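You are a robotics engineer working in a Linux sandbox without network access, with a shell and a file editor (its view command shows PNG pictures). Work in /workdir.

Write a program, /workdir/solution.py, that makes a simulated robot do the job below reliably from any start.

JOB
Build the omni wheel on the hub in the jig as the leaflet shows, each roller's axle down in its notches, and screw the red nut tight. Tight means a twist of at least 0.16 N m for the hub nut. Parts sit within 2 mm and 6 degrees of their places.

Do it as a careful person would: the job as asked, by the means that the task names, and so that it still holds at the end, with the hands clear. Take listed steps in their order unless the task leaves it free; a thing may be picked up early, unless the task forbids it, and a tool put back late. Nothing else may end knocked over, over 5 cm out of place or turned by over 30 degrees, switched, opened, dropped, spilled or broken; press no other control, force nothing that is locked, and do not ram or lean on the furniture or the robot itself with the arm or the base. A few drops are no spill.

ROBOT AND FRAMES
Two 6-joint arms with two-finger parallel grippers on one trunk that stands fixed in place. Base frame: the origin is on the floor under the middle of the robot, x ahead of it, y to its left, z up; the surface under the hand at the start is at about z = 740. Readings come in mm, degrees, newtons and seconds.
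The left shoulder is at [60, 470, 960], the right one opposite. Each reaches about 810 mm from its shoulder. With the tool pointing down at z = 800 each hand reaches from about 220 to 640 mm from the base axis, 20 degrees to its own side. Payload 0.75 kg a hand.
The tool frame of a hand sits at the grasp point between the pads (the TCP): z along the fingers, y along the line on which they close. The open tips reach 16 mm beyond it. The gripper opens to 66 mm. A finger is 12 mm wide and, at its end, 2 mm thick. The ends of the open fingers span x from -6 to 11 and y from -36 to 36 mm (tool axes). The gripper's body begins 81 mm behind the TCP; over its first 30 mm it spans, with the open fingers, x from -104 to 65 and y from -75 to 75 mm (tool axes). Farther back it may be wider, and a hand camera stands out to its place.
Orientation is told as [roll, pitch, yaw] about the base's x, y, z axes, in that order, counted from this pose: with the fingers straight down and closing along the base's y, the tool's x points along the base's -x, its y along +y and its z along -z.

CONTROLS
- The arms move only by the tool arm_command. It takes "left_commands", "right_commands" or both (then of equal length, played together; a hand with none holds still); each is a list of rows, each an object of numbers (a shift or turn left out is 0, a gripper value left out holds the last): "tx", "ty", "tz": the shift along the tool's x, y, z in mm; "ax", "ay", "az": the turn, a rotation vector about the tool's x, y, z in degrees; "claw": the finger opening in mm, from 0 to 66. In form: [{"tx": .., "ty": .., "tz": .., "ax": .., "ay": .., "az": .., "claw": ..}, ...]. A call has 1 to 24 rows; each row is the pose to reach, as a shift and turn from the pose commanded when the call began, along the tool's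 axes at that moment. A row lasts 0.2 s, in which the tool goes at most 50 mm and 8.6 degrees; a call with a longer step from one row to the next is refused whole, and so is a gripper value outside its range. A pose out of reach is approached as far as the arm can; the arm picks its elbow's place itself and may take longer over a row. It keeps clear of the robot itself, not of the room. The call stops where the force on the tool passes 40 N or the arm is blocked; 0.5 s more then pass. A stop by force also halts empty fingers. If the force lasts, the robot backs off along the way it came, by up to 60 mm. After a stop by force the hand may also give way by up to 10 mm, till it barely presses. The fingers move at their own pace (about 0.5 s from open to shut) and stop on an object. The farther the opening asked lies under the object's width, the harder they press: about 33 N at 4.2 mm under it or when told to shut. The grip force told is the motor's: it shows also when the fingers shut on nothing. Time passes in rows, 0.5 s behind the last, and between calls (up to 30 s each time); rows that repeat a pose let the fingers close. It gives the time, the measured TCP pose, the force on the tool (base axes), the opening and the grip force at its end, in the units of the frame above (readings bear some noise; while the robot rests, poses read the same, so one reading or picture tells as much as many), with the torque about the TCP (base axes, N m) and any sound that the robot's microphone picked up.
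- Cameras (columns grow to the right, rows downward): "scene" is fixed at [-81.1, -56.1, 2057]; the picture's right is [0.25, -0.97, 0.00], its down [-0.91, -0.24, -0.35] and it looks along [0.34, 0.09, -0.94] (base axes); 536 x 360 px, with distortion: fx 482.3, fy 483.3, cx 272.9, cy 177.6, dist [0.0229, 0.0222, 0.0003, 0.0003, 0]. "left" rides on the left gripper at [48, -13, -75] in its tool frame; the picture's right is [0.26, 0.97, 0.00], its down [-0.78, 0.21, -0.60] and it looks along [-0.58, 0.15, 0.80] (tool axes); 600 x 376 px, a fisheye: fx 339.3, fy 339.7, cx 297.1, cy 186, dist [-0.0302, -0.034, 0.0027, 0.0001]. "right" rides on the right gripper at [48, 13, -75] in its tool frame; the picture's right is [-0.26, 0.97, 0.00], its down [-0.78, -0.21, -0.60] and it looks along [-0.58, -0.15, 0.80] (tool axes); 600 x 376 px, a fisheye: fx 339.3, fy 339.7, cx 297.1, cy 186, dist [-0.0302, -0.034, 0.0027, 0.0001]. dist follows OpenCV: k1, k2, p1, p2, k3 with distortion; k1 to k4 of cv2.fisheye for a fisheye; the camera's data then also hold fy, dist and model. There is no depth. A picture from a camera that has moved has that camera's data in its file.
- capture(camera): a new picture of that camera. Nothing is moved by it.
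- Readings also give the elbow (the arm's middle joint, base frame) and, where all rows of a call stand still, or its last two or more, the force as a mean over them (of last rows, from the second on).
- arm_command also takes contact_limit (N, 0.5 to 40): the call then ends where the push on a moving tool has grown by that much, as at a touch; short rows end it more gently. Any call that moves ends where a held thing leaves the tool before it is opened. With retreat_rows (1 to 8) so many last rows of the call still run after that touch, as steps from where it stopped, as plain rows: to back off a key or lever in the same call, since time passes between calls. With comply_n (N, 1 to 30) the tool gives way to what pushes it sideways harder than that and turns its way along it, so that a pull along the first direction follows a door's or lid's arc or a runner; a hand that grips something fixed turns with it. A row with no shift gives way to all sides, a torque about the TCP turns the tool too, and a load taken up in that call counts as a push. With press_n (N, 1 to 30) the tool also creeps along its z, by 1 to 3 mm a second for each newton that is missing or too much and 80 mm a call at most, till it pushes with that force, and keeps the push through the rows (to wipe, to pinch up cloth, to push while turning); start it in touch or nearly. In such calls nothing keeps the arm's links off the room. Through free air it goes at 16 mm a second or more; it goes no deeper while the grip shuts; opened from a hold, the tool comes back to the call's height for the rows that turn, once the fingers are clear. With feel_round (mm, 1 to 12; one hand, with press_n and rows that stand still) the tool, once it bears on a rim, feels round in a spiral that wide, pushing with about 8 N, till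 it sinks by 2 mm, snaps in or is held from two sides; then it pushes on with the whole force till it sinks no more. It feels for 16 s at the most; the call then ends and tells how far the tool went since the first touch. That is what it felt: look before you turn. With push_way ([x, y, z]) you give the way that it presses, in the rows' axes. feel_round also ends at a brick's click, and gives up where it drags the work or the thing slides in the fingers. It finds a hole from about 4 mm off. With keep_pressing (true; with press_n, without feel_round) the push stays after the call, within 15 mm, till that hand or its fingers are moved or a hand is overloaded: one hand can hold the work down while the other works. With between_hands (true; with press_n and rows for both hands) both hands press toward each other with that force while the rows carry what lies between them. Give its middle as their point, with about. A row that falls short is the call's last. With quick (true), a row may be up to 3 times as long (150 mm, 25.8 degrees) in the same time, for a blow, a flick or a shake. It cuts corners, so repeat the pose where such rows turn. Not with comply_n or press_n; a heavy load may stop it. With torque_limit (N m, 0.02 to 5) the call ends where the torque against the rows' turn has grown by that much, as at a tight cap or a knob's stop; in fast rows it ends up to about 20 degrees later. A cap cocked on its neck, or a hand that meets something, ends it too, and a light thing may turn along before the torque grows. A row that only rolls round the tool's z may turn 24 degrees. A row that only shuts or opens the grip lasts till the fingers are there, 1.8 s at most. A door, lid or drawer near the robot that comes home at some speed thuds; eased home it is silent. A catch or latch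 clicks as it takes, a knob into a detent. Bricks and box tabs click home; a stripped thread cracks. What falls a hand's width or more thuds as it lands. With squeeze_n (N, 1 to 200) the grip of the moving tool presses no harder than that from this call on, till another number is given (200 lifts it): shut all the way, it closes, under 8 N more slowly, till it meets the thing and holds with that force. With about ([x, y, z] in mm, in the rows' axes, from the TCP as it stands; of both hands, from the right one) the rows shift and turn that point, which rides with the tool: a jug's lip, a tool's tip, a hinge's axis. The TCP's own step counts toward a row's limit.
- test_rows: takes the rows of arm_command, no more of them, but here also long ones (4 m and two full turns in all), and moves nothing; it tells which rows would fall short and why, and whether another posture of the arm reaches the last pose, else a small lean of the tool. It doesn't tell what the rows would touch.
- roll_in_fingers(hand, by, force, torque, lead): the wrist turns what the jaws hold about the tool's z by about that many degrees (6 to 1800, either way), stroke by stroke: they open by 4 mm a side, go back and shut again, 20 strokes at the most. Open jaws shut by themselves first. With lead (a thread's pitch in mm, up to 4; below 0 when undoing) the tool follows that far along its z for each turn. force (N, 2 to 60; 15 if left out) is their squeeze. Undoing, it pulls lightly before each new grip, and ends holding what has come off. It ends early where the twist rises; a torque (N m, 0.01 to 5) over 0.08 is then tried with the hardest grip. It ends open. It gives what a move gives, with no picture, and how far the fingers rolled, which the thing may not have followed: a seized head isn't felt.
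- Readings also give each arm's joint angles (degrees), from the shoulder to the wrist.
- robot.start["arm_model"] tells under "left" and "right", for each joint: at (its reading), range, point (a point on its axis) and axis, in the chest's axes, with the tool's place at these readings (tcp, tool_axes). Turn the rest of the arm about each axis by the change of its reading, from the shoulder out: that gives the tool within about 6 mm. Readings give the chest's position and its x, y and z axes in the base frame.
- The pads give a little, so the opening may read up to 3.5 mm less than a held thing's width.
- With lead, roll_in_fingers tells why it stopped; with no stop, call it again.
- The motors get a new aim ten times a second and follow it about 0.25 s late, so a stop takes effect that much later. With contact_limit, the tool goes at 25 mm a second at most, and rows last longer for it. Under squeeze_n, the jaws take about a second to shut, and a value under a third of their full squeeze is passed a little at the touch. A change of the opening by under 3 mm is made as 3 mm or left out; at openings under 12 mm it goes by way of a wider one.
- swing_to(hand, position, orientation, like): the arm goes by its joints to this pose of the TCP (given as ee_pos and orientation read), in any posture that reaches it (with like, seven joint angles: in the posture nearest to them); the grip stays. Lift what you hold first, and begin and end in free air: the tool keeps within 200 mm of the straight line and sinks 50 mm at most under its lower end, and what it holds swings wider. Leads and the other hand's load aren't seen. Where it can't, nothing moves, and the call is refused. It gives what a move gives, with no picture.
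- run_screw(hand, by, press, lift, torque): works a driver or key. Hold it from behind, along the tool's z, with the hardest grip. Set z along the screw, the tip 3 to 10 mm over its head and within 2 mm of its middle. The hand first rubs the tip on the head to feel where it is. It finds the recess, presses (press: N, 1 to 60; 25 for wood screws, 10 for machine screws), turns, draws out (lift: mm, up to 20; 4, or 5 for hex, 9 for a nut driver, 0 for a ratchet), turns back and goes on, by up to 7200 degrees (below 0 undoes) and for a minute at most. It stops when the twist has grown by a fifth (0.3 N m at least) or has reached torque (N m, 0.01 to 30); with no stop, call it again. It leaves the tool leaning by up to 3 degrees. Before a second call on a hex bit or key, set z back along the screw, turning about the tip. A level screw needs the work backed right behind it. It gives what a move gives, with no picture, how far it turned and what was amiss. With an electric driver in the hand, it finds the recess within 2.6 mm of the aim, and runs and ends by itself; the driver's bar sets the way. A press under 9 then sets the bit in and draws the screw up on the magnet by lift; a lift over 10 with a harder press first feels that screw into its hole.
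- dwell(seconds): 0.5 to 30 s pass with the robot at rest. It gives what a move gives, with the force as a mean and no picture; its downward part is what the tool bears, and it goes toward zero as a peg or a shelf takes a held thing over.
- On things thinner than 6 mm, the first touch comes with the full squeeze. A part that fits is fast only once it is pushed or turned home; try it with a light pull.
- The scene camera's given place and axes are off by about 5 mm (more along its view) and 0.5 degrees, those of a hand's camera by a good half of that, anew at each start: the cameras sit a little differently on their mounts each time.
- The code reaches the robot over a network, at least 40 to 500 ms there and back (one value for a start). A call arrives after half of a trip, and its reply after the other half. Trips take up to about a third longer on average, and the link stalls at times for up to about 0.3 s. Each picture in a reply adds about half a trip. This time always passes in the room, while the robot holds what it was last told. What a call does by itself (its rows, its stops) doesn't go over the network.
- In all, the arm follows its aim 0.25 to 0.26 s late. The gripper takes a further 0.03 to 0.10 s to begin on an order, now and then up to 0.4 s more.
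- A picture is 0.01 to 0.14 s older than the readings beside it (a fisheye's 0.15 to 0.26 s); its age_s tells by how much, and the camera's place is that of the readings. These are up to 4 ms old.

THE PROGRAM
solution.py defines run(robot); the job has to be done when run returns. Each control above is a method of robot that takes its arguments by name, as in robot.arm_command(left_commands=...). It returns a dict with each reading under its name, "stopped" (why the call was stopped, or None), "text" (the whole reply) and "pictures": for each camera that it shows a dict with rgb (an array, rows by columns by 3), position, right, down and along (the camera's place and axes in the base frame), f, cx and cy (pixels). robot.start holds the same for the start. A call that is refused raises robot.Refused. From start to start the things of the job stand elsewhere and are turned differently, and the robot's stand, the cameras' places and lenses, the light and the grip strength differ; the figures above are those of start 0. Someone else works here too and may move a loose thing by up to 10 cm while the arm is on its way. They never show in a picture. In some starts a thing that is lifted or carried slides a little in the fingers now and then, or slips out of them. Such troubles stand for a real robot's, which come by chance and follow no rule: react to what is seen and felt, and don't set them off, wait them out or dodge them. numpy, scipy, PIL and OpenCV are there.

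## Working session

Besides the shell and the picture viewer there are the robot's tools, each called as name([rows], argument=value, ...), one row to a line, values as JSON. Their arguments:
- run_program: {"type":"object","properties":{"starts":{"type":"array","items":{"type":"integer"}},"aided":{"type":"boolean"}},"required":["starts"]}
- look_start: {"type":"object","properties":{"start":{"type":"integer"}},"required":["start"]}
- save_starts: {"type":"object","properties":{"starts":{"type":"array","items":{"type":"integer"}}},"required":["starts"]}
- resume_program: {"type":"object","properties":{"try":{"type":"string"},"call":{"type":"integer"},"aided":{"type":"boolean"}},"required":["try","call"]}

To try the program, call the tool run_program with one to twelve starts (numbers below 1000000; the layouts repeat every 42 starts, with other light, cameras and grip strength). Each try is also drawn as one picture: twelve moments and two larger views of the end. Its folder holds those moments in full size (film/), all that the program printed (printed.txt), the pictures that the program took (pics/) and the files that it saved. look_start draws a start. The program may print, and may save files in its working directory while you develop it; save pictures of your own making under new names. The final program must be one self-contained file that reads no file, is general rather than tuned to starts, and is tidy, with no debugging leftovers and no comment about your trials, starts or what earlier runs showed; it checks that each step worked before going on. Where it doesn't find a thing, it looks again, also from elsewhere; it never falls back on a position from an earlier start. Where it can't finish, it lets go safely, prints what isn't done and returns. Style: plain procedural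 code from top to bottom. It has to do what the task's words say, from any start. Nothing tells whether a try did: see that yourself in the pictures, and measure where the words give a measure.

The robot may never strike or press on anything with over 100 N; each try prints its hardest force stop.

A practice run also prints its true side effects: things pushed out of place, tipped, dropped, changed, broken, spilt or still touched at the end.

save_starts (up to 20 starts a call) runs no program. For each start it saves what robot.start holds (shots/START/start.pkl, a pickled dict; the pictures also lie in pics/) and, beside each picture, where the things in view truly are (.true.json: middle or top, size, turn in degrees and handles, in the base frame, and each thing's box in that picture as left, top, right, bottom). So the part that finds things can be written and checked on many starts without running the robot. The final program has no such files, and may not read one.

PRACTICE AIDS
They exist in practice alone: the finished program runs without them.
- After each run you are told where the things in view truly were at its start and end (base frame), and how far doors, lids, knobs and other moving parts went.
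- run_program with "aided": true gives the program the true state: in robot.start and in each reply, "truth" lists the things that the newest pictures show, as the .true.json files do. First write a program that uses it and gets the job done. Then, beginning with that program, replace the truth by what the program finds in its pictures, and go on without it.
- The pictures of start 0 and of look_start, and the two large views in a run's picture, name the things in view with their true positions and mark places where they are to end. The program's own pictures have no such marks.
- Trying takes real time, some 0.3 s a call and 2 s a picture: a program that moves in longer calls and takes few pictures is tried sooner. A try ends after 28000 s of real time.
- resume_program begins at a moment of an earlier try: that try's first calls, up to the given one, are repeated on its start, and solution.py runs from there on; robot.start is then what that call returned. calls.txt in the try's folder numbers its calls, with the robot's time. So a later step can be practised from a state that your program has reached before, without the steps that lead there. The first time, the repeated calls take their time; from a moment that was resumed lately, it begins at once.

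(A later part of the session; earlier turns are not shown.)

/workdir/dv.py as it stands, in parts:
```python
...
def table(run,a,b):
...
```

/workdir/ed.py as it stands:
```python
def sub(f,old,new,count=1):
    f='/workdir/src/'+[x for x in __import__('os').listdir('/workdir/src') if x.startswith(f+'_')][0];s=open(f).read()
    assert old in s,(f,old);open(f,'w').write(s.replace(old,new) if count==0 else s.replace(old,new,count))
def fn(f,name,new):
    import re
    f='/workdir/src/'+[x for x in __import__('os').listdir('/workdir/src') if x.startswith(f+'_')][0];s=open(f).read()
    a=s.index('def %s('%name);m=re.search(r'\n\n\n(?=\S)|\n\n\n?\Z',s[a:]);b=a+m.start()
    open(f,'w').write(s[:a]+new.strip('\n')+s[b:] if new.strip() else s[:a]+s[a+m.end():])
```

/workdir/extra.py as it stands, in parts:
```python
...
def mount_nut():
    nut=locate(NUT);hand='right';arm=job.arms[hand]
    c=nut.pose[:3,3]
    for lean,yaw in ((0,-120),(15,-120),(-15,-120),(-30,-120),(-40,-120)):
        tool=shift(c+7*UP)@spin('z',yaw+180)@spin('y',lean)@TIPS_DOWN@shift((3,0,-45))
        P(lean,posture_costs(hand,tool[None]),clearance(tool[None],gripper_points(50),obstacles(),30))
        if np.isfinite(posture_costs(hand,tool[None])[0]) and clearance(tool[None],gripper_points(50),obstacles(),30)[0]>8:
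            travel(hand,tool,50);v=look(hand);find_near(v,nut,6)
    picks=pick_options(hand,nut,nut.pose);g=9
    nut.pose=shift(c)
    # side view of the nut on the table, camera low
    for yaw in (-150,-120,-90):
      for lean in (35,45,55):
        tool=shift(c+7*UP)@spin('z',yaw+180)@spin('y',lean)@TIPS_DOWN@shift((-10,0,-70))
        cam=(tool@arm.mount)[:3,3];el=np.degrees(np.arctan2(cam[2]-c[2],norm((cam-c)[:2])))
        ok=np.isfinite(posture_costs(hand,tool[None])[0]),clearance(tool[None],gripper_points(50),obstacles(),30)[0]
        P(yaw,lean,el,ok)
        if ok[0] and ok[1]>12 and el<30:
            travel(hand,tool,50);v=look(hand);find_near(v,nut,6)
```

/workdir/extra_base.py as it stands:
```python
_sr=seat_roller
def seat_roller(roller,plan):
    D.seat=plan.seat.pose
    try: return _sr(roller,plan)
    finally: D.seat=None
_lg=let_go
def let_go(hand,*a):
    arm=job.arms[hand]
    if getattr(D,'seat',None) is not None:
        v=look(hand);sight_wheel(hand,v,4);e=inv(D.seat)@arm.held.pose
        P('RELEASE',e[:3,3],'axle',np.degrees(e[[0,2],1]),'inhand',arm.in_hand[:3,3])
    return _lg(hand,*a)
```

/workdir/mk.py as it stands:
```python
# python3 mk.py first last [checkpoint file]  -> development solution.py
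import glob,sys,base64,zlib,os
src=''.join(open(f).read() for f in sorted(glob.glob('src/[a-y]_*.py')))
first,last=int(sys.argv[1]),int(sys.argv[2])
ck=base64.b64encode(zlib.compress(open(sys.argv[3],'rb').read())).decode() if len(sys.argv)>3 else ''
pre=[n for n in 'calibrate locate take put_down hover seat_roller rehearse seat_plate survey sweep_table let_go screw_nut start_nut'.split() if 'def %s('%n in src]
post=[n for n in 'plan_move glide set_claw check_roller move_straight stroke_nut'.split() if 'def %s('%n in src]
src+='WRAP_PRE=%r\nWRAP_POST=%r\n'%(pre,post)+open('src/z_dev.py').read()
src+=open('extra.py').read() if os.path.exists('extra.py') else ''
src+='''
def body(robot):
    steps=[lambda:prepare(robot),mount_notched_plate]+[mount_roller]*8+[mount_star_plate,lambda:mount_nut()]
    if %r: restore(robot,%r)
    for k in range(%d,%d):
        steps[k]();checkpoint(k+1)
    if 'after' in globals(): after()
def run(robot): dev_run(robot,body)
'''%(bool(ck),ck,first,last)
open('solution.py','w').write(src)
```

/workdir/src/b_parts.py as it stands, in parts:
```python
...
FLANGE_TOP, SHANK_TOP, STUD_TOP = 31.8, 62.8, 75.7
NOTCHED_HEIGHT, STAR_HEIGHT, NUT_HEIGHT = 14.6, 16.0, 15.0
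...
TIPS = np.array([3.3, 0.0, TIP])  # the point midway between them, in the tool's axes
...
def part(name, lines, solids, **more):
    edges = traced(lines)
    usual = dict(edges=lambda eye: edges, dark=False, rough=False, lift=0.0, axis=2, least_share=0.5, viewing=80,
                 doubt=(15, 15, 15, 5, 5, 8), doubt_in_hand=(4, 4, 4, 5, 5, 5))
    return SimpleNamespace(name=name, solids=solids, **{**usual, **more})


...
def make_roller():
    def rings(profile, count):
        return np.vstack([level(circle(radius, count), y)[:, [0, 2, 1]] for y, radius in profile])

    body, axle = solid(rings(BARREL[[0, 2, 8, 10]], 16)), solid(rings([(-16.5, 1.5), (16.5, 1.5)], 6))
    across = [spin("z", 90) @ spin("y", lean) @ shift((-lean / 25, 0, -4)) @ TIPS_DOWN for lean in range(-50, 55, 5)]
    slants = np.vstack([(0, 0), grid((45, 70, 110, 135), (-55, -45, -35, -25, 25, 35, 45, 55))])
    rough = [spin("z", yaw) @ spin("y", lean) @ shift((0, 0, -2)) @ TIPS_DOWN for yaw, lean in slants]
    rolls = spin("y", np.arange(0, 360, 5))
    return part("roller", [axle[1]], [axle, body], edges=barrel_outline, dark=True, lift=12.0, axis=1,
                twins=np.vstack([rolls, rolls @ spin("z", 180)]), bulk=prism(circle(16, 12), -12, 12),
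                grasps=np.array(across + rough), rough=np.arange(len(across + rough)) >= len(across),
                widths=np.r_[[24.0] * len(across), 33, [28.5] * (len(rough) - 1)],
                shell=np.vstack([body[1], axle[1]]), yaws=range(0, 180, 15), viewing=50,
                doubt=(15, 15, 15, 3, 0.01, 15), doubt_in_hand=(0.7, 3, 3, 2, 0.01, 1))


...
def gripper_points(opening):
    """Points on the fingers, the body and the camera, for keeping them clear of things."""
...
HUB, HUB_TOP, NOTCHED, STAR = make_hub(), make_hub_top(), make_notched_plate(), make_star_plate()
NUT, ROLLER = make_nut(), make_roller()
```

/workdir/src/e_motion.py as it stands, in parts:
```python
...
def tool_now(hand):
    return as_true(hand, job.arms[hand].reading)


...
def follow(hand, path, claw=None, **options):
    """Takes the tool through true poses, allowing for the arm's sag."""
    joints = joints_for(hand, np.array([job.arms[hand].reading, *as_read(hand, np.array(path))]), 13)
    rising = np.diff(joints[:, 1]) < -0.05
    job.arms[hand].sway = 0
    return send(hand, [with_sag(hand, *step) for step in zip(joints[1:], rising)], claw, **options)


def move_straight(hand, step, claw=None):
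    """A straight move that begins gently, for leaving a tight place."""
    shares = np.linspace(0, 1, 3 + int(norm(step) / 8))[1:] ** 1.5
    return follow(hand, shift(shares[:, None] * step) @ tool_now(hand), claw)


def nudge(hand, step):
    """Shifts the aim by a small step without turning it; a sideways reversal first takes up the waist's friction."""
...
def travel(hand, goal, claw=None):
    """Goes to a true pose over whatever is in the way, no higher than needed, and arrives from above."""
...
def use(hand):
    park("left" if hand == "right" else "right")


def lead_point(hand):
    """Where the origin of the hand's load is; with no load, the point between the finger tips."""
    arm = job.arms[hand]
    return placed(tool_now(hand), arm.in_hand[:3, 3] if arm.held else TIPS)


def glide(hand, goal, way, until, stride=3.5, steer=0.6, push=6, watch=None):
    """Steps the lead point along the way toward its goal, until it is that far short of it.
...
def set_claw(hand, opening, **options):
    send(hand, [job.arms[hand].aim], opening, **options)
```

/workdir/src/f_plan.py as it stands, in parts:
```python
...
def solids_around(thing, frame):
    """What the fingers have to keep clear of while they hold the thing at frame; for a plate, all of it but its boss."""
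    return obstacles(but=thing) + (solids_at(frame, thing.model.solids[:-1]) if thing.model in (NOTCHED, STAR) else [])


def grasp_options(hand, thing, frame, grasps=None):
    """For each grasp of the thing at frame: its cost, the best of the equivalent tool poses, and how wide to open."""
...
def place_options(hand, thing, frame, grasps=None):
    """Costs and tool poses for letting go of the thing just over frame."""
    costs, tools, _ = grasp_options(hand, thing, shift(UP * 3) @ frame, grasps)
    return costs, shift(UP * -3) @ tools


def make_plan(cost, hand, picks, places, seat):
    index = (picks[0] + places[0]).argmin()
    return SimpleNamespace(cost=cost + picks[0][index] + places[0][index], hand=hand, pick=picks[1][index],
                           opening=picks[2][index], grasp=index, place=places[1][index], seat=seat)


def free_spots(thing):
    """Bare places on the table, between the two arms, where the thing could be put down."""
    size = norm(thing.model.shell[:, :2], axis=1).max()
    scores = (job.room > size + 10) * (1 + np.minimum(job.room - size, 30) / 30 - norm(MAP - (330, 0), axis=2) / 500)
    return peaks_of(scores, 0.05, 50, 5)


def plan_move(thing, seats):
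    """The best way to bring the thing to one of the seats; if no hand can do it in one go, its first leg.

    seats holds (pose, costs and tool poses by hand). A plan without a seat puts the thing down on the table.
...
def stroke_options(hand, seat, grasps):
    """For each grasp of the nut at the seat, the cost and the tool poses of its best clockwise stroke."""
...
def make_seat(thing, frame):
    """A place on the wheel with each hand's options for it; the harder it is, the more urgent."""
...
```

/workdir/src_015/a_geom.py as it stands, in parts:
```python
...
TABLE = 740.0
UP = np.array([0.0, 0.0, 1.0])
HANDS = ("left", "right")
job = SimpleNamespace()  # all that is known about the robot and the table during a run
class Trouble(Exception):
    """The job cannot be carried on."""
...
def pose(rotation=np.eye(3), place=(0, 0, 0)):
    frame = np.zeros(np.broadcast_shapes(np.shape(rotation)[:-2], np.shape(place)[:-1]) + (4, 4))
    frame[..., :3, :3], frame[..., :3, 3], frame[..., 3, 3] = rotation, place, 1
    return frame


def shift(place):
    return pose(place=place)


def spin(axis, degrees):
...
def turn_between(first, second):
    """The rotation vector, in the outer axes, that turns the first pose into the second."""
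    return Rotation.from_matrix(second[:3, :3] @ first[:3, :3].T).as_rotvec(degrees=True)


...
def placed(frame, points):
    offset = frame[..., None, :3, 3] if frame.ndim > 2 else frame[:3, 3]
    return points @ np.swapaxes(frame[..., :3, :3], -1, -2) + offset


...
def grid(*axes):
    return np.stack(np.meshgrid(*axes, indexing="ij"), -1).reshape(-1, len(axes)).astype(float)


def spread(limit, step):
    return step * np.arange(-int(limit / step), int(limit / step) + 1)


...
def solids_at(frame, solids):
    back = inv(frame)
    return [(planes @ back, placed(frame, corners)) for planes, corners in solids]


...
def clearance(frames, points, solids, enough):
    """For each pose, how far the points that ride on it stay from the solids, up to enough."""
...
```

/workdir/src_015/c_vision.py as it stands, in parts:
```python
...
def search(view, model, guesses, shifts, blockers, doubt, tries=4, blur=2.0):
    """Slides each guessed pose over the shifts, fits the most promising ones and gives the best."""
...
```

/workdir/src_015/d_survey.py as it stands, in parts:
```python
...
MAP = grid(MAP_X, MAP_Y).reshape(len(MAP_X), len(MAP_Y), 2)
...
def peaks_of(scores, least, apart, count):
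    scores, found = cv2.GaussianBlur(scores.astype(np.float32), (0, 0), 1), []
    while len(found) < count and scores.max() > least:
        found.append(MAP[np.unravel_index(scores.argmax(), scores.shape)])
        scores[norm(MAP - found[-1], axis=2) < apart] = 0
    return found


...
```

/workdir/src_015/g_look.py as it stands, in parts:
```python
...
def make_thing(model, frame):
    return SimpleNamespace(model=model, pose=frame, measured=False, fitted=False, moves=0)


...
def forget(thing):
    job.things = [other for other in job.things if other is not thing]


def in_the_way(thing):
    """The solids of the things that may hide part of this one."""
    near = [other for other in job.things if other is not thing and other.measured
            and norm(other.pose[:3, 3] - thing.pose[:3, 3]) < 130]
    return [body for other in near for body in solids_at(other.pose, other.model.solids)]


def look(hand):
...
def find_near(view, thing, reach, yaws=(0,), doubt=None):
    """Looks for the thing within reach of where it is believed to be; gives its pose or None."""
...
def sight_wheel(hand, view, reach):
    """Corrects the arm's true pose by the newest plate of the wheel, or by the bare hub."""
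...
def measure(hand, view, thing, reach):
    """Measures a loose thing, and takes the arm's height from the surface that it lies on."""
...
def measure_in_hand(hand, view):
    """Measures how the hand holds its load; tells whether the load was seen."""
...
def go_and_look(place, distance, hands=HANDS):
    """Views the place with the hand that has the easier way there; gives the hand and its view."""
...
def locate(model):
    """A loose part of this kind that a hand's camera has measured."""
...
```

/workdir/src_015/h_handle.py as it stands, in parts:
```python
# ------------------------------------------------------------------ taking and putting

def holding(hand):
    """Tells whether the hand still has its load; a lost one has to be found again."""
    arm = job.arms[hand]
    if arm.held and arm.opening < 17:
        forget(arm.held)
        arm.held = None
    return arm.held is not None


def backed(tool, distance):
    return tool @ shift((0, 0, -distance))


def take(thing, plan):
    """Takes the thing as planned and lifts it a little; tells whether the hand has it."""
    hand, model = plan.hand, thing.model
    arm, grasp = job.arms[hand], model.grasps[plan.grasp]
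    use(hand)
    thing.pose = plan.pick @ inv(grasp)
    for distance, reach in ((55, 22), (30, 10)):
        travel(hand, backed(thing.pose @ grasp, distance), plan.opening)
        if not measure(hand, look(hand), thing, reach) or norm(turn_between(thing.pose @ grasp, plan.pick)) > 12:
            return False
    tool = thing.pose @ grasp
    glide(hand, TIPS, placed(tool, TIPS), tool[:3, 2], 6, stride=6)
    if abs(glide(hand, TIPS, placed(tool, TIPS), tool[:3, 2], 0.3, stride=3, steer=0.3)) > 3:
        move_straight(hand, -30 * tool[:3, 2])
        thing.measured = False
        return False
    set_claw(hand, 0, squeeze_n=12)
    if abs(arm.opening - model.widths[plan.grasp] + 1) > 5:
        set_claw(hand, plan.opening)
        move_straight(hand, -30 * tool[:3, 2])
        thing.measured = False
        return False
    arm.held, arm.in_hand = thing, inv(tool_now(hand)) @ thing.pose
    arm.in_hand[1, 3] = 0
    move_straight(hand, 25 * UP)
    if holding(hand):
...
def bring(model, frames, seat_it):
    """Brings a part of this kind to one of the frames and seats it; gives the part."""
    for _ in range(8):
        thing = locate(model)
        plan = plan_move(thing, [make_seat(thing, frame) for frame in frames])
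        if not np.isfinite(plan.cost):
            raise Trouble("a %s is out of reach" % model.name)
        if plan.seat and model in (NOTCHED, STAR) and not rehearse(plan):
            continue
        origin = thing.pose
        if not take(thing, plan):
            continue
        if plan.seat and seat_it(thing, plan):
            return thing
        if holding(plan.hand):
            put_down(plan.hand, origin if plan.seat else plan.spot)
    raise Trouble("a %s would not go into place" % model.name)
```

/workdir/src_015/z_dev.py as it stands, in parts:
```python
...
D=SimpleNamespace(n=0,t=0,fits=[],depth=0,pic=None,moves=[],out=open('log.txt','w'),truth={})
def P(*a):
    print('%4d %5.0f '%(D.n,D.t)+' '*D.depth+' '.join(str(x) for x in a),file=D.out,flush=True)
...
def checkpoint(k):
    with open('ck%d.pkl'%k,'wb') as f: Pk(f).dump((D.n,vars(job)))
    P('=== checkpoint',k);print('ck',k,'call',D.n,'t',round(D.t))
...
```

```bash
cd /workdir && python3 - <<'E'
from ed import *
fn('e','obstacles','''
def obstacles(but=None, give=0.0):
    """The solids of everything on the table; loose rollers, which can be pushed aside, count as smaller by give."""
    things = [thing for thing in job.things if thing is not but and all(thing is not arm.held for arm in job.arms.values())]
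    return job.fixtures + [(planes + (0, 0, 0, give * (thing.model is ROLLER and not thing.fitted)), corners) for thing in things
                           for planes, corners in solids_at(thing.pose, thing.model.solids if thing.measured else [thing.model.bulk])]
''')
sub('f','return obstacles(but=thing) + (solids_at','return obstacles(thing, thing.give) + (solids_at')
sub('g','measured=False, fitted=False, moves=0)','measured=False, fitted=False, moves=0, give=0.0)')
fn('f','free_spots','''
def free_spots(thing):
    """Poses on the bare table, between the two arms, at which the thing could be put down."""
    model, room = thing.model, job.room
    for other in job.things:
        if other is not thing:
            room = np.minimum(room, norm(MAP - other.pose[:2, 3], axis=2) - other.model.radius)
    scores = (room > model.radius + 8) * (1 + np.minimum(room - model.radius, 30) / 30 - norm(MAP - (330, 0), axis=2) / 500)
    return [shift((*spot, TABLE + model.lift)) @ spin("z", yaw) for spot in peaks_of(scores, 0.05, 50, 5) for yaw in model.yaws[::4]]
''')
fn('f','plan_move','''
def plan_relay(thing, picks, seats):
    """The best way to put the thing down at a place from which a hand can take it on to one of the seats."""
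    best = SimpleNamespace(cost=np.inf)
    for frame in free_spots(thing):
        onward = {hand: grasp_options(hand, thing, frame)[0] for hand in HANDS}
        rest = min((onward[hand] + seat.options[hand][0]).min() - seat.urgency for seat in seats for hand in HANDS)
        for hand in HANDS:
            if rest + picks[hand][0].min() < best.cost:
                plan = make_plan(rest, hand, picks[hand], place_options(hand, thing, frame), None)
                plan.spot = frame
                best = min(best, plan, key=lambda option: option.cost)
    return best


def plan_move(thing, seats):
    """The best way to bring the thing to one of the seats; if no hand can well do it in one go, its first leg.

    A plan without a seat puts the thing down on the table.
    """
    picks = {hand: grasp_options(hand, thing, thing.pose) for hand in HANDS}
    direct = min((make_plan(0.7 * job.arms[hand].parked - seat.urgency, hand, picks[hand], seat.options[hand], seat)
                  for seat in seats for hand in HANDS), key=lambda plan: plan.cost)
    if direct.cost < 9 + 10 * thing.moves:
        return direct
    relay = plan_relay(thing, picks, seats)
    return relay if relay.cost + 4 + 10 * thing.moves < direct.cost else direct
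''')
sub('b','usual = dict(edges','usual = dict(radius=max((norm(corners[:, :2], axis=1).max() for _, corners in solids), default=0),\n                 edges')
sub('b','yaws=range(0, 180, 15), viewing=50','yaws=range(0, 180, 12), viewing=50')
open('src/h_handle.py','w').write('''# ------------------------------------------------------------------ taking and putting

def holding(hand):
    """Tells whether the hand still has its load; a lost one has to be found again."""
    arm = job.arms[hand]
    if arm.held and arm.opening < 17:
        forget(arm.held)
        arm.held = None
    return arm.held is not None


def backed(tool, distance):
    return tool @ shift((0, 0, -distance))


def take(thing, plan):
    """Takes the thing as planned and lifts it a little; tells whether the hand has it."""
    hand, model = plan.hand, thing.model
    arm, grasp = job.arms[hand], model.grasps[plan.grasp]
    use(hand)
    thing.pose = plan.pick @ inv(grasp)
    for distance, reach in ((55, 22), (30, 10)):
        travel(hand, backed(thing.pose @ grasp, distance), plan.opening)
        if not measure(hand, look(hand), thing, reach) or norm(turn_between(thing.pose @ grasp, plan.pick)) > 12:
            return False
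    tool = thing.pose @ grasp
    glide(hand, placed(tool, TIPS), tool[:3, 2], 8, stride=6)
    if abs(glide(hand, placed(tool, TIPS), tool[:3, 2], 0.3, stride=3, steer=0.3)) > 3:
        move_straight(hand, -30 * tool[:3, 2])
        thing.measured = False
        return False
    set_claw(hand, 0, squeeze_n=12)
    if abs(arm.opening - model.widths[plan.grasp] + 1) > 6:
        set_claw(hand, plan.opening)
        move_straight(hand, -30 * tool[:3, 2])
        thing.measured = False
        return False
    arm.held, arm.in_hand = thing, inv(tool_now(hand)) @ thing.pose
    arm.in_hand[1, 3] = 0
    move_straight(hand, 25 * UP)
    if holding(hand):
        measure_in_hand(hand, look(hand))
    return holding(hand)


def let_go(hand):
    """Opens the fingers as widely as there is room for, and lifts them off the thing."""
    arm, tool = job.arms[hand], tool_now(hand)
    thing, openings = arm.held, arm.opening + 1 + SPARES
    thing.pose = tool @ arm.in_hand
    rooms = [clearance(tool[None], gripper_points(opening), solids_around(thing, thing.pose), 2)[0] for opening in openings]
    set_claw(hand, openings[np.argmax(rooms + 0.15 * SPARES)])
    arm.held = None
    move_straight(hand, 32 * UP)


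def tool_for(hand, frame):
    """The cost and the tool's pose for putting the hand's load at frame."""
    arm = job.arms[hand]
    costs, tools = place_options(hand, arm.held, frame, inv(arm.in_hand)[None])
    return costs[0], tools[0]


def put_down(hand, choice=None):
    """Lays the hand's load on the table; at the chosen pose, if the hand can."""
    arm, thing = job.arms[hand], job.arms[hand].held
    frame, (cost, tool) = choice, tool_for(hand, choice) if choice is not None else (np.inf, None)
    if not np.isfinite(cost):
        frame, (cost, tool) = min(((spot, tool_for(hand, spot)) for spot in free_spots(thing)),
                                  key=lambda option: option[1][0], default=(None, (np.inf, None)))
    if not np.isfinite(cost):
        raise Trouble("there is no free place for the %s" % thing.model.name)
    travel(hand, shift(UP * 18) @ tool)
    if holding(hand):
        glide(hand, frame[:3, 3], -UP, -14, stride=4, push=4)
    if holding(hand):
        let_go(hand)
        thing.pose = shift(np.r_[thing.pose[:2, 3], frame[2, 3]])
        thing.measured, thing.moves = False, thing.moves + 1


def watch_load(hand, reach=4):
    """Takes a look at the wheel and at the load; tells whether both were seen."""
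    if not holding(hand):
        return False
    view = look(hand)
    return all([sight_wheel(hand, view, reach), measure_in_hand(hand, view)])


def hover(hand, frame, height):
    """Brings the load to this height over frame, and straightens it there; tells whether it is there."""
    arm = job.arms[hand]
    axis = arm.held.model.axis
    arm.turn, arm.offset = arm.at_wheel
    for attempt in range(5):
        travel(hand, shift(UP * (height + 12 * (attempt == 0))) @ frame @ inv(arm.in_hand))
        seen = watch_load(hand, 20 if attempt == 0 else 8)
        if not arm.held:
            return False
        askew = np.degrees(norm(np.cross(arm.held.pose[:3, axis], frame[:3, axis])))
        if seen and attempt and norm((arm.held.pose - frame)[:2, 3]) < 3.5 and askew < 1.5 + 0.5 * attempt:
            return True
    return False


def line_up(hand, seat, height, play):
    """Lowers the load to this height over its seat, and steers it to within the play along the seat's x and y."""
    glide(hand, seat[:3, 3], -UP, height, stride=4, steer=0.7, watch=watch_load)
    for _ in range(6):
        error = placed(inv(seat), lead_point(hand))
        if not job.arms[hand].held or (abs(error[:2]) < play).all():
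            break
        nudge(hand, seat[:3, :3] @ (-0.7 * error[0], -0.7 * error[1], 0.5 * max(0, height - error[2])))
        watch_load(hand)
    return holding(hand)


def seat_roller(roller, plan):
    """Lowers the roller into its pocket; tells whether its axle is then down in the notches."""
    hand, seat = plan.hand, plan.seat.pose
    cost, tool = tool_for(hand, seat)
    for _ in range(3):
        if not (np.isfinite(cost) and hover(hand, tool @ job.arms[hand].in_hand, 28) and line_up(hand, seat, 16.5, (1.6, 0.9))):
            return False
        short = glide(hand, seat[:3, 3], -UP, 2, stride=3, steer=0.4, push=4, watch=watch_load)
        if not holding(hand):
            return False
        if short < 5.5 and abs(placed(inv(seat), lead_point(hand))[0]) < 2.5:
            let_go(hand)
            return check_roller(hand, roller, seat)
        move_straight(hand, (30 - short) * UP)
        if not holding(hand):
            return False
    return False


def roller_in_seat(view, roller, seat):
    """Tells whether the view shows a roller down in this seat."""
    roller.pose = seat
    shifts = grid(spread(4, 1), [0], spread(6, 2)) @ seat[:3, :3].T
    seen = search(view, ROLLER, [seat], shifts, in_the_way(roller), (2, 0.02, 3, 0.1, 0.01, 0.5), tries=2, blur=1.2)
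    error = placed(inv(seat), seen.pose[:3, 3])
    return seen.share > 0.45 and seen.count > 12 and abs(error[0]) < 3 and abs(error[2]) < 2.8


def check_roller(hand, roller, seat):
    """Looks, if need be from several places, whether the roller is in its seat; if not, notes where it is."""
    view = look(hand)
    for distance in (45, 70, None):
        roller.fitted = sight_wheel(hand, view, 12) and roller_in_seat(view, roller, seat)
        if roller.fitted or not distance:
            break
        hand, view = go_and_look(seat[:3, 3], distance)
    if not roller.fitted:
        roller.pose = shift(UP * 6) @ seat
        roller.pose = find_near(view, roller, 30, ROLLER.yaws)
        if roller.pose is None:
            forget(roller)
    return roller.fitted


def rehearse(plan):
    """Sights the wheel with the empty hand in the posture in which the plate will hide it."""
    use(plan.hand)
    arm = job.arms[plan.hand]
    arm.turn, arm.offset = arm.at_wheel
    rise = job.hub.pose[2, 3] + SHANK_TOP - plan.seat.pose[2, 3]
    for height, reach in ((45, 20), (12, 8)):
        travel(plan.hand, shift(UP * (rise + height)) @ plan.place, 56)
        if not sight_wheel(plan.hand, look(plan.hand), reach):
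            return False
    return True


def seat_plate(plate, plan):
    """Lowers the plate over the stud onto the square shank; tells whether it then lies flat on its seat."""
    hand, seat = plan.hand, plan.seat.pose
    arm = job.arms[hand]
    frame = plan.place @ inv(plate.model.grasps[plan.grasp])
    shank_top = job.hub.pose[2, 3] + SHANK_TOP - seat[2, 3]
    arm.turn, arm.offset = arm.at_wheel
    for attempt in range(4):
        travel(hand, shift(UP * (shank_top + 24)) @ frame @ inv(arm.in_hand))
        if not holding(hand) or not measure_in_hand(hand, look(hand)):
            return False
        if norm(turn_between(plate.pose, frame)) < 1 + 0.3 * attempt and norm((plate.pose - frame)[:2, 3]) < 3:
            break
    glide(hand, seat[:3, 3], -UP, shank_top + 0.5)
    short = glide(hand, seat[:3, 3], -UP, 0.5, steer=0, push=12)
    if not holding(hand):
        return False
    if short > shank_top - 6:
        move_straight(hand, (shank_top + 24 - short) * UP)
        return False
    let_go(hand)
    plate.pose, below, job.top = frame, job.top, plate
    for _ in range(3):
        plate.fitted = plate_is_down(hand, plate)
        if plate.fitted:
            return True
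        press_plate(hand, plan)
    job.top = below
    raise Trouble("the %s sticks on the hub" % plate.model.name)


def plate_is_down(hand, plate):
    """Measures how far the hub stands out of the plate."""
    for distance in (60, 85):
        hand, view = go_and_look(job.hub.pose[:3, 3] + 45 * UP, distance, [hand])
        if sight_wheel(hand, view, 16):
            seen = search(view, HUB_TOP, [job.hub.pose], grid([0], [0], spread(10, 1)), solids_at(plate.pose, plate.model.solids),
                          (0.02, 0.02, 5, 0.01, 0.01, 0.5), tries=1, blur=1.2)
            if seen.share > 0.45 and abs((seen.pose - job.hub.pose)[2, 3]) < 1.4:
                return True
    return False


def press_plate(hand, plan):
    """Presses the plate down with the open finger tips, beside its boss."""
    travel(hand, shift(UP * 30) @ plan.place, 48)
    glide(hand, placed(plan.place, TIPS), -UP, -12, push=12)
    move_straight(hand, 32 * UP)


def bring(model, frames, seat_it):
    """Brings a part of this kind to one of the frames and seats it; gives the part."""
    for _ in range(12):
        thing = locate(model)
        plan = plan_move(thing, [make_seat(thing, frame) for frame in frames])
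        if not np.isfinite(plan.cost):
            forget(thing)
            job.things.append(thing)
            thing.give += 3
        elif (not plan.seat or model not in (NOTCHED, STAR) or rehearse(plan)) and take(thing, plan):
            if plan.seat and seat_it(thing, plan):
                return thing
            if holding(plan.hand):
                put_down(plan.hand, None if plan.seat else plan.spot)
    raise Trouble("the %s would not go into place" % model.name)


''')
open('src/i_nut.py','w').write('''# ------------------------------------------------------------------ the nut

PITCH = 1.5


def turn_nut(hand, stroke, torque):
    """Turns the held nut along the stroke, following its thread; tells whether the twist stopped it."""
    drops = 1 + PITCH * STROKE_STEP * np.arange(len(stroke)) / 360
    follow(hand, (shift(-drops[:, None] * UP) @ stroke)[1:], torque_limit=torque)
    return "torque" in job.arms[hand].stopped


def start_nut(nut, plan):
    """Sets the nut on the stud and gives it a first turn; tells whether it then sits on the stud."""
    hand, seat = plan.hand, plan.seat.pose
    arm = job.arms[hand]
    stud_top = job.hub.pose[2, 3] + STUD_TOP - seat[2, 3]
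    costs, (stroke,) = stroke_options(hand, seat, inv(arm.in_hand)[None])
    if not (np.isfinite(costs[0]) and hover(hand, stroke[0] @ arm.in_hand, stud_top + 12)):
        return False
    for _ in range(3):
        if not line_up(hand, seat, stud_top + 2.5, (0.7, 0.7)):
            return False
        short = glide(hand, seat[:3, 3], -UP, stud_top - 8, stride=1.5, steer=0.4, push=3, watch=watch_load)
        if not holding(hand):
            return False
        if norm(placed(inv(seat), lead_point(hand))[:2]) < 1.3 and short < stud_top - 0.5:
            return True
        move_straight(hand, (stud_top + 12 - short) * UP)
    return False


''')
E
cp extra_base.py extra.py && cat >> extra.py <<'E'
def tr(tag):
    r=job.robot.capture(camera=H);T=r['truth']['things'] if isinstance(r['truth'],dict) else r['truth']
    P('TRUTH',tag,[(t['centre'],t['yaw'],t['tilt'],t['foot_top_z']) for t in T if t['name'] in('hub nut','wheel hub')])
def st():
    r=D.moves[-1][3];P('   F',r[H+'_force'],r[H+'_wrist_torque'],'open',r[H+'_gripper_width'],r['stopped'],[l for l in r['text'].split('\n') if not l.startswith(('left','right','time_s','chest'))])
def mount_nut():
    global H
    for t in job.things: t.give=0
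    seat=job.top.pose@shift(UP*STAR_HEIGHT);D.seat=seat
    nut=bring(NUT,[seat],start_nut);H=hand=[h for h in HANDS if job.arms[h].held][0];arm=job.arms[hand]
    tr('down');checkpoint(20)
    c,(stroke,)=stroke_options(hand,shift(UP*(nut.pose-seat)[2,3])@seat,inv(arm.in_hand)[None]);P(c,len(stroke))
    for i in range(4):
        P(turn_nut(hand,stroke,0.3));st();watch_load(hand);P('off',(inv(seat)@nut.pose)[:3,3]);tr(i)
        set_claw(hand,50);arm.held=None;tr('open')
        follow(hand,list(shift(UP*2)@stroke[::-1])+[shift(UP*2)@stroke[0]]);v=look(hand);sight_wheel(hand,v,6);nut.pose=find_near(v,nut,4);P('nut',(inv(seat)@nut.pose)[:3,3])
        c,strokes=stroke_options(hand,shift(UP*(nut.pose-seat)[2,3])@seat,NUT.grasps);stroke=strokes[c.argmin()];P(c.argmin(),c.min(),len(stroke))
        travel(hand,shift(UP*8)@stroke[0],50);v=look(hand);sight_wheel(hand,v,6)
        glide(hand,placed(stroke[0],TIPS),-UP,0.3,stride=3);set_claw(hand,0,squeeze_n=15);arm.held=nut;arm.in_hand=inv(tool_now(hand))@nut.pose
    checkpoint(21)
E
python3 mk.py 11 12 runs/015_start0/ck11.pkl
```

```text
(no output)
```

resume_program(try="015_start0", call=556, aided=true)

```text
start 0: the program ran to its end; ended at 1072 s after 208 calls; force stops 0; side effects: omni nut is still touched; picture: runs/018_start0/film.png
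truly, at the start (base frame, mm): notched plate middle [354.0, -203.0, 747.0], turned -7.0 degrees; star plate middle [511.0, -94.0, 748.0], turned 75.0 degrees; rubber roller middle [399.0, 320.0, 752.0], turned -122.0 degrees; rubber roller middle [576.0, 162.0, 752.0], turned 13.0 degrees; rubber roller middle [362.0, -50.0, 752.0], turned 2.0 degrees; rubber roller middle [278.0, 309.0, 752.0], turned -11.0 degrees; rubber roller middle [307.0, -5.0, 752.0], turned 162.0 degrees; rubber roller middle [418.0, 219.0, 761.0], turned 142.0 degrees; rubber roller middle [527.0, 77.0, 752.0], turned 63.0 degrees; rubber roller middle [647.0, 276.0, 752.0], turned -48.0 degrees; hub nut middle [287.0, -59.0, 747.0], turned -79.0 degrees; wheel hub middle [440.0, 30.0, 782.0], turned -90.0 degrees; parts board middle [430.0, 205.0, 746.0], turned -90.0 degrees; red lead middle [393.0, -415.0, 743.0]; red plug middle [486.0, -391.0, 746.0], turned -90.0 degrees; red plug middle [486.0, -439.0, 746.0], turned -90.0 degrees
truly, at the end (base frame, mm): notched plate middle [440.0, 30.0, 779.0], turned -91.0 degrees; star plate middle [440.0, 30.0, 795.0], turned 89.0 degrees; rubber roller middle [390.0, 31.0, 784.0], turned 179.0 degrees; rubber roller middle [475.0, 65.0, 784.0], turned 44.0 degrees; rubber roller middle [475.0, -5.0, 784.0], turned -46.0 degrees; rubber roller middle [440.0, 80.0, 784.0], turned 89.0 degrees; rubber roller middle [438.0, -20.0, 784.0], turned 89.0 degrees; rubber roller middle [404.0, -5.0, 784.0], turned 44.0 degrees; rubber roller middle [489.0, 30.0, 784.0], turned -1.0 degrees; rubber roller middle [405.0, 66.0, 784.0], turned 134.0 degrees; hub nut middle [440.0, 30.0, 815.0], turned -58.0 degrees; wheel hub middle [440.0, 30.0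, 782.0], turned -91.0 degrees; parts board middle [430.0, 205.0, 746.0], turned -90.0 degrees; leaflet middle [732.0, -52.0, 873.0], turned -86.0 degrees; black lead middle [388.0, -520.0, 743.0]; red lead middle [393.0, -415.0, 743.0]
ck 20 call 689 t 909
ck 21 call 764 t 1072
ck 12 call 764 t 1072
```

```bash
cd /workdir && cat runs/018_start0/log.txt | grep -v "fit star\|fit nut" | cut -c1-200
```

```text
 556     0 locate nut
 557   740  travel right <[282.3 -64.4 804.9] y-120.0 t5.0> err [ 1.9  2.  -1.3] [-0.1 -0.  -0.1] j [59. 42. 84.  5. 48. -2.] True
 558   740 -> nut[283. -61. 740.]
 558   740 plan_move nut[283. -61. 740.] [.] -> plan(left 0.8 g8 <[436.6  29.  801.8] y179.2 t0.0>)
 558   740 take nut[283. -61. 740.] plan(left 0.8 g8 <[436.6  29.  801.8] y179.2 t0.0>)
 561   750  travel right <[ 177.3 -589.8 1006.9] y136.4 t3.9> err [0.6 1.5 1.9] [-0.  -0.1  0.2] j [-45. -25. 120.   0.  85.   0.] True
 564   760  travel left <[284.1 -57.  814.7] y90.1 t5.9> err [-1.5  0.9 -0.8] [ 0.6  0.1 -0.3] j [-66.  63.  44.  -1.  70.  25.] True
 566   763  travel left <[285.3 -61.3 789.9] y90.0 t4.0> err [ 1.4  2.7 -1.7] [0.7 0.1 0.3] j [-66.  68.  39.  -0.  71.  24.] True
 568   764   nudge [-1.2 -1.5 -5.9] got [-2.5 -0.9 -6.4] F 3.3 off 
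 569   765   nudge [ 0.4 -1.2 -5.9] got [ 0.3 -1.1 -6.4] F 2.3 off 
 570   766   nudge [ 0.3 -0.8 -6. ] got [ 0.2 -1.1 -6.1] F 3.0 off 
 571   768   nudge [ 0.1 -0.1 -1.4] got [ 0.3  0.  -1.7] F 3.7 off 
 571   768  glide left [285.1 -60.5 744.4] [ 0.  -0.1 -1. ] 8 -> 7.7
 572   769   nudge [ 0.  -0.2 -3. ] got [ 0.2 -0.4 -2.7] F 3.5 off 
 573   770   nudge [-0.  -0.2 -3. ] got [-0.2  0.1 -3. ] F 3.5 off 
 574   771   nudge [ 0.  -0.2 -1.7] got [ 0.4 -1.  -0.8] F 4.2 off 
 574   771  glide left [285.1 -60.5 744.4] [ 0.  -0.1 -1. ] 0.3 -> 1.1
 575   773  set_claw left 0 -> None
 576   775  move_straight left [ 0.  0. 25.] -> True
 577   775 -> True
 577   775 start_nut nut[285. -60. 761.] plan(left 0.8 g8 <[436.6  29.  801.8] y179.2 t0.0>)
 577   775  hover left <[436.6  29.  801.8] y113.2 t0.0> 25.9
 581   789   travel left <[434.3  33.3 861.5] y-66.6 t4.9> err [-1.2 -2.1  0.3] [-0.1 -0.1 -0.3] j [ -51.   74.   13.    5.   98. -163.] True
 583   792   travel left <[434.7  33.2 850.3] y-66.7 t7.1> err [-5.   4.3 -1. ] [ 0.1  0.2 -0.1] j [ -51.   76.   11.    4.  100. -165.] True
 585   794   travel left <[434.8  33.6 849.9] y-66.8 t7.3> err [-5.9  6.4 -8.7] [ 0.6  0.1 -0.2] j [ -50.   76.   13.    4.   99. -165.] True
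 587   796   travel left <[435.   34.  849.7] y-67.0 t6.6> err [-3.8  2.8 -3.3] [ 0.2  0.2 -0.1] j [ -50.   76.   11.    2.  100. -165.] True
 589   799   travel left <[435.1  34.  849.9] y-67.0 t6.2> err [-3.   2.7 -0.7] [-0.1 -0.  -0.1] j [ -50.   75.   12.    2.   99. -165.] True
 590   799  -> False
 590   799 -> False
 590   799 put_down left None
 594   813  travel left <[277.2  46.9 780.2] y109.8 t5.7> err [ 2.2 -1.7  1.1] [-0.1  0.1  0. ] j [-64.  48.  80.   5.  47.   1.] True
 595   814   nudge [-1.2  0.7 -4. ] got [-0.8 -0.4 -2.9] F 3.5 off [159.4 -18.6 -45.6]
 596   816   nudge [-0.7  1.  -4. ] got [-0.8  0.6 -4. ] F 4.7 off [160.2 -19.2 -49.6]
 597   816   nudge [-0.4  0.9 -4. ] got [-0.5  0.7 -3.7] F 3.7 off [160.7 -19.9 -53.3]
 598   818   nudge [-0.1  0.5 -4. ] got [-0.5  1.4 -3.9] F 3.7 off [161.3 -21.3 -57.2]
 599   818   nudge [ 0.2 -0.3 -4. ] got [-0.3  0.2 -5.2] F 4.4 off [161.6 -21.5 -62.4]
 600   820   nudge [ 0.4 -0.4 -4. ] got [ 0.1  0.4 -2.1] F 9.5 off [161.5 -22.  -64.5]
 601   821   nudge [ 0.4 -0.7 -4. ] got [ 0.4 -0.8 -2.9] F 11.7 off [161.  -21.1 -67.4]
 602   822   nudge [0.  0.  3.3] got [ 0.  -0.1 -0.1] F 5.5 off [161.  -21.  -67.5]
 602   822  glide left [276.  52. 740.] [-0. -0. -1.] -14 -> -5.8
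 603   822  RELEASE [160.7 -20.5 -67.5] axle [-53.6  -0.1] inhand [ 7.3 -0.2 21.6]
 603   822  let_go left
 604   824   set_claw left 48.2 -> None
 605   826   move_straight left [ 0.  0. 32.] -> True
 605   826 locate nut
 606   828  travel left <[272.5  58.1 804.9] y120.0 t5.0> err [-0.3 -2.1  2.6] [-0.  -0.2 -0.1] j [-64.  43.  83.   4.  50.  -8.] True
 607   828 -> nut[275.  52. 740.]
 607   828 plan_move nut[275.  52. 740.] [.] -> plan(left -0.2 g9 <[436.6  29.  801.8] y179.2 t0.0>)
 607   828 take nut[275.  52. 740.] plan(left -0.2 g9 <[436.6  29.  801.8] y179.2 t0.0>)
 608   830  travel left <[276.8  48.3 814.2] y120.0 t0.9> err [-1.2  0.7 -1.1] [0.5 0.1 0.1] j [-64.  47.  74.   3.  61.  -7.] True
 610   832  travel left <[277.2  49.9 789.3] y120.0 t0.5> err [ 1.1 -3.7  2.2] [-0.5 -0.1 -0.1] j [-64.  49.  75.   3.  56.  -7.] True
 612   834   nudge [-0.4  1.8 -6. ] got [ 0.2  3.1 -6.2] F 4.3 off 
 613   835   nudge [-1.   0.7 -6. ] got [-0.3  0.7 -5.5] F 3.6 off 
 614   836   nudge [-0.8  0.3 -6. ] got [-1.4  0.7 -5.7] F 4.3 off 
 615   837   nudge [-0.  -0.2 -6. ] got [-0.8 -0.3 -7.1] F 3.9 off 
 615   837  glide left [275.3  52.5 744. ] [-0. -0. -1.] 8 -> 8.3
 616   838   nudge [ 0.2 -0.  -3. ] got [ 0.1  0.  -3. ] F 4.2 off 
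 617   839   nudge [ 0.2 -0.  -3. ] got [ 0.   0.1 -3.1] F 4.1 off 
 618   840   nudge [ 0.2 -0.1 -1.9] got [-0.5  0.6 -3.3] F 3.8 off 
 618   840  glide left [275.3  52.5 744. ] [-0. -0. -1.] 0.3 -> -1.1
 619   843  set_claw left 0 -> None
 620   844  move_straight left [ 0.  0. 25.] -> True
 621   844 -> True
 621   844 start_nut nut[275.  53. 762.] plan(left -0.2 g9 <[436.6  29.  801.8] y179.2 t0.0>)
 621   844  hover left <[436.6  29.  801.8] y113.2 t0.0> 25.9
 623   853   travel left <[436.1  30.7 857.2] y-66.6 t1.4> err [-0.5 -2.   0.2] [ 0.1  0.1 -0.2] j [ -50.   68.   25.    1.   87. -165.] True
 625   856   travel left <[436.4  31.  844.3] y-66.6 t4.2> err [-0.1 -1.3  0.4] [-0.3 -0.2 -0.1] j [ -49.   72.   20.   -1.   91. -164.] True
 626   856  -> True
 627   857   nudge [ 0.8  1.1 -4. ] got [ 2.   1.7 -3.7] F 3.4 off [-0.8 -0.1 21.9]
 629   859   nudge [-0.  0. -4.] got [ 1.7 -0.4 -2.5] F 3.5 off [-1.8  0.5 19.7]
 631   860   nudge [-0.5  0.5 -3.3] got [ 0.3  0.7 -4.8] F 2.6 off [-1.   0.  14.9]
 632   860  glide left [436.6  29.  801.8] [-0. -0. -1.] 16.4 -> 15.0
 633   863   nudge [-0.1 -0.  -1.5] got [ 1.   0.6 -5.3] F 4.1 off [-1.3 -0.7  9.7]
 635   864   nudge [-0.2  0.1 -1.5] got [ 0.6  0.2 -0.2] F 5.9 off [-1.2  0.1  9.1]
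 637   866   nudge [-0.2  0.2 -1.5] got [ 0.9  0.3 -0.6] F 6.4 off [-1.4  0.1  8.8]
 639   868   nudge [-0.2  0.1 -1.5] got [ 0.9  0.2 -0.5] F 6.5 off [-1.4  0.1  8.7]
 641   869   nudge [0.  0.  3.2] got [0.7 0.8 0.2] F 0.2 off [-1.3 -0.6  9.5]
 641   869  glide left [436.6  29.  801.8] [-0. -0. -1.] 5.9 -> 9.5
 642   871  move_straight left [ 0.   0.  16.4] -> True
 643   872   nudge [-0.3 -0.6 -4. ] got [ 1.1 -0.8  2. ] F -3.2 off [-1.7 -0.  24.6]
 645   874   nudge [-0.1  0.4 -4. ] got [ 1.3 -0.5 -2.5] F -2.1 off [-1.5  1.1 21.5]
 647   875   nudge [-0.5  0.9 -4. ] got [-0.   1.6 -8.1] F -2.2 off [-0.5 -0.4 13.6]
 649   877   nudge [0.  0.  3.4] got [1.1 0.2 0.3] F -5.1 off [-1.   0.4 15.6]
 649   877  glide left [436.6  29.  801.8] [-0. -0. -1.] 16.4 -> 15.6
 650   878  nudge [-0.7  0.3  0.4] got [-0.8  0.5  1. ] F -6.0 off [-0.2 -0.1 16.6]
 652   880   nudge [ 0.2 -0.  -1.5] got [ 1.1 -0.2  0.1] F -2.6 off [-0.6  0.1 16.3]
 654   881   nudge [ 0.2  0.1 -1.5] got [ 0.3  0.9 -2.4] F -2.8 off [ 0.1 -0.5 14.5]
 656   883   nudge [ 0.4 -0.2 -1.5] got [ 1.   0.1 -0.1] F -2.9 off [ 0.  -0.5 14.7]
 658   884   nudge [ 0.4 -0.1 -1.5] got [1.1 0.2 0.1] F -3.6 off [-0.2 -0.5 15.2]
 660   886   nudge [ 0.3 -0.  -1.5] got [ 1.5 -0.6  0.1] F -0.9 off [-0.8  0.6 15.7]
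 662   888   nudge [0.  0.  5.2] got [ 1.3 -0.1  4.8] F -5.3 off [-1.2  0.8 20.8]
 662   888  glide left [436.6  29.  801.8] [-0. -0. -1.] 5.9 -> 20.8
 663   889  move_straight left [0.  0.  5.1] -> True
 664   890   nudge [-0.8  0.9 -4. ] got [-0.2  0.2 -4.1] F -3.0 off [-1.   1.2 22.3]
 666   891   nudge [ 0.2  0.9 -4. ] got [ 0.1  0.9 -4.2] F -2.0 off [ 0.3  0.4 18.1]
 668   893   nudge [ 0.5  0.3 -2.1] got [ 1.6 -0.6 -0.5] F -2.6 off [-1.   1.1 18. ]
 670   895   nudge [ 0.   0.8 -2.1] got [ 1.3 -0.2 -0. ] F -1.0 off [-1.3  1.3 18.5]
 672   896   nudge [-0.1  0.8 -2.3] got [ 0.2  1.6 -4.7] F -2.1 off [-0.4 -0.4 13.9]
 673   896  glide left [436.6  29.  801.8] [-0. -0. -1.] 16.4 -> 14.3
 674   898   nudge [ 0.1 -0.  -1.5] got [ 1.9  0.7 -0.6] F -1.2 off [-1.6 -0.8 13.7]
 676   900   nudge [-0.3 -0.1 -1.5] got [ 1.   0.4 -1.3] F -1.7 off [-1.7 -0.7 12.7]
 678   901   nudge [-0.4 -0.2 -1.5] got [ 0.4 -0.4 -1.7] F -2.8 off [-1.4  0.  11.5]
 680   903   nudge [-0.2  0.4 -1.5] got [ 0.5  0.5 -0.8] F -1.2 off [-1.1  0.6 10.9]
 682   904   nudge [-0.2  0.2 -1.5] got [1.  0.3 0.1] F -1.4 off [-1.4  0.1  9.5]
 684   906   nudge [-0.1  0.  -1.5] got [ 1.1  0.1 -0. ] F -0.2 off [-1.3 -0.1  9. ]
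 686   908   nudge [-0.1 -0.  -1.5] got [ 1.3 -0.3 -0.4] F 1.5 off [-1.5  0.3  8.5]
 688   909   nudge [0.  0.  5.8] got [ 0.5  0.5 -0. ] F -2.4 off [-0.7 -0.5  9.1]
 688   909  glide left [436.6  29.  801.8] [-0. -0. -1.] 5.9 -> 9.1
 688   909 -> True
 689   909 TRUTH down [([440.0, 31.0, 821.0], 138.0, 1, [813.0, 829.0]), ([440.0, 30.0, 782.0], -90.0, 1, [747.0, 817.0])]
 689   909 === checkpoint 20
 689   909 [1.2] 56
 693   925 False
 693   925    F [-12.0, 13.9, -0.2] [-0.21, -0.27, 0.03] open 29.2 None []
 694   925 off [-0.8  0.2  8.3]
 695   925 TRUTH 0 [([440.0, 30.0, 820.0], 168.0, 0, [812.0, 827.0]), ([440.0, 30.0, 782.0], -92.0, 0, [747.0, 817.0])]
 696   928 set_claw left 50 -> None
 697   928 TRUTH open [([440.0, 30.0, 819.0], 168.0, 0, [812.0, 827.0]), ([440.0, 30.0, 782.0], -91.0, 0, [747.0, 816.0])]
 702   943 nut [-0.4  0.4  8.2]
 702   943 9 1.0682520142546839 56
 703   946 travel left <[435.2  32.1 837.3] y-66.8 t0.0> err [ 1.2 -2.4  2. ] [-0.3 -0.1 -0.1] j [ -50.   67.   30.    2.   83. -163.] True
 705   947  nudge [ 0.1  1.2 -3. ] got [-0.4  1.9 -7. ] F 3.3 off 
 706   948  nudge [ 0.3  0.2 -2.3] got [-0.2  0.1 -2.3] F 3.3 off 
 706   948 glide left [436.5  29.  814. ] [-0. -0. -1.] 0.3 -> 0.3
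 707   950 set_claw left 0 -> None
 711   965 False
 711   965    F [-7.2, 8.2, 4.2] [-0.14, 0.1, 0.1] open 28.9 None []
 712   965 off [-1.2  0.4  7.6]
 713   965 TRUTH 1 [([440.0, 30.0, 818.0], -149.0, 1, [811.0, 826.0]), ([440.0, 30.0, 782.0], -91.0, 0, [747.0, 817.0])]
 714   968 set_claw left 50 -> None
 715   968 TRUTH open [([440.0, 30.0, 818.0], -149.0, 0, [811.0, 826.0]), ([440.0, 30.0, 782.0], -91.0, 0, [747.0, 816.0])]
 720   983 nut [-0.3  0.4  6.9]
 720   983 9 1.0675645186096998 56
 721   985 travel left <[435.2  32.1 836. ] y-66.8 t0.0> err [-0.7 -0.7  2.2] [-0.2 -0.2 -0.1] j [ -50.   67.   32.    2.   82. -163.] True
 723   987  nudge [ 1.   0.5 -3. ] got [ 1.   0.2 -3.1] F 4.1 off 
 724   988  nudge [ 0.4  0.3 -3. ] got [ 1.1  0.7 -3.3] F 3.1 off 
 725   989  nudge [-0.2 -0.1 -3. ] got [ 0.4 -0.6 -2.7] F 3.6 off 
 726   990  nudge [-0.3  0.1 -0.9] got [-0.3  0.  -1.5] F 3.3 off 
 726   990 glide left [436.5  29.  812.7] [-0. -0. -1.] 0.3 -> -0.3
 727   992 set_claw left 0 -> None
 731  1006 False
 731  1006    F [4.3, -5.0, 7.0] [-0.11, 0.01, 0.07] open 28.9 None []
 732  1006 off [-1.   0.3  6. ]
 733  1006 TRUTH 2 [([441.0, 29.0, 817.0], -103.0, 2, [809.0, 826.0]), ([441.0, 29.0, 782.0], -91.0, 2, [747.0, 818.0])]
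 734  1009 set_claw left 50 -> None
 735  1009 TRUTH open [([440.0, 30.0, 817.0], -103.0, 0, [809.0, 824.0]), ([440.0, 30.0, 782.0], -90.0, 0, [747.0, 816.0])]
 740  1024 nut [-0.5  1.1  6.1]
 740  1024 9 1.073575744464814 56
 741  1027 travel left <[435.2  32.1 835.3] y-66.8 t0.0> err [ 1.3 -0.7 -0.1] [-0.   0.  -0.1] j [ -50.   68.   30.    2.   82. -163.] True
 743  1029  nudge [-0.4  0.5 -3. ] got [ 0.8  0.6 -2.9] F 4.6 off 
 744  1030  nudge [-0.9  0.2 -3. ] got [-0.6  0.4 -3.5] F 3.7 off 
 745  1031  nudge [-0.5 -0.  -1.2] got [-1.4  0.9 -2.7] F 3.2 off 
 745  1031 glide left [436.5  29.  812. ] [-0. -0. -1.] 0.3 -> -1.2
 746  1033 set_claw left 0 -> None
 750  1047 False
 750  1047    F [7.4, -8.3, 6.9] [0.24, 0.21, 0.03] open 28.9 None []
 751  1047 off [-1.6  0.6  5.2]
 752  1047 TRUTH 3 [([440.0, 30.0, 815.0], -58.0, 0, [808.0, 823.0]), ([440.0, 30.0, 782.0], -92.0, 0, [747.0, 816.0])]
 753  1050 set_claw left 50 -> None
 754  1050 TRUTH open [([440.0, 30.0, 815.0], -58.0, 0, [808.0, 823.0]), ([440.0, 30.0, 782.0], -92.0, 0, [747.0, 816.0])]
 759  1065 nut [-0.7  0.6  4.5]
 759  1065 9 1.0551785950069936 56
 760  1068 travel left <[435.2  32.1 833.6] y-66.8 t0.0> err [ 0.9 -0.8  1.7] [-0.2 -0.4 -0.1] j [ -50.   67.   32.    2.   81. -162.] True
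 762  1069  nudge [ 0.1  0.6 -3. ] got [ 1.1 -0.2 -2.6] F 4.1 off 
 763  1070  nudge [-0.6  0.7 -3. ] got [-1.4  1.9 -6.3] F 3.4 off 
 763  1070 glide left [436.5  29.  810.3] [-0. -0. -1.] 0.3 -> 1.0
 764  1072 set_claw left 0 -> None
 764  1072 === checkpoint 21
 764  1072 === checkpoint 12
```

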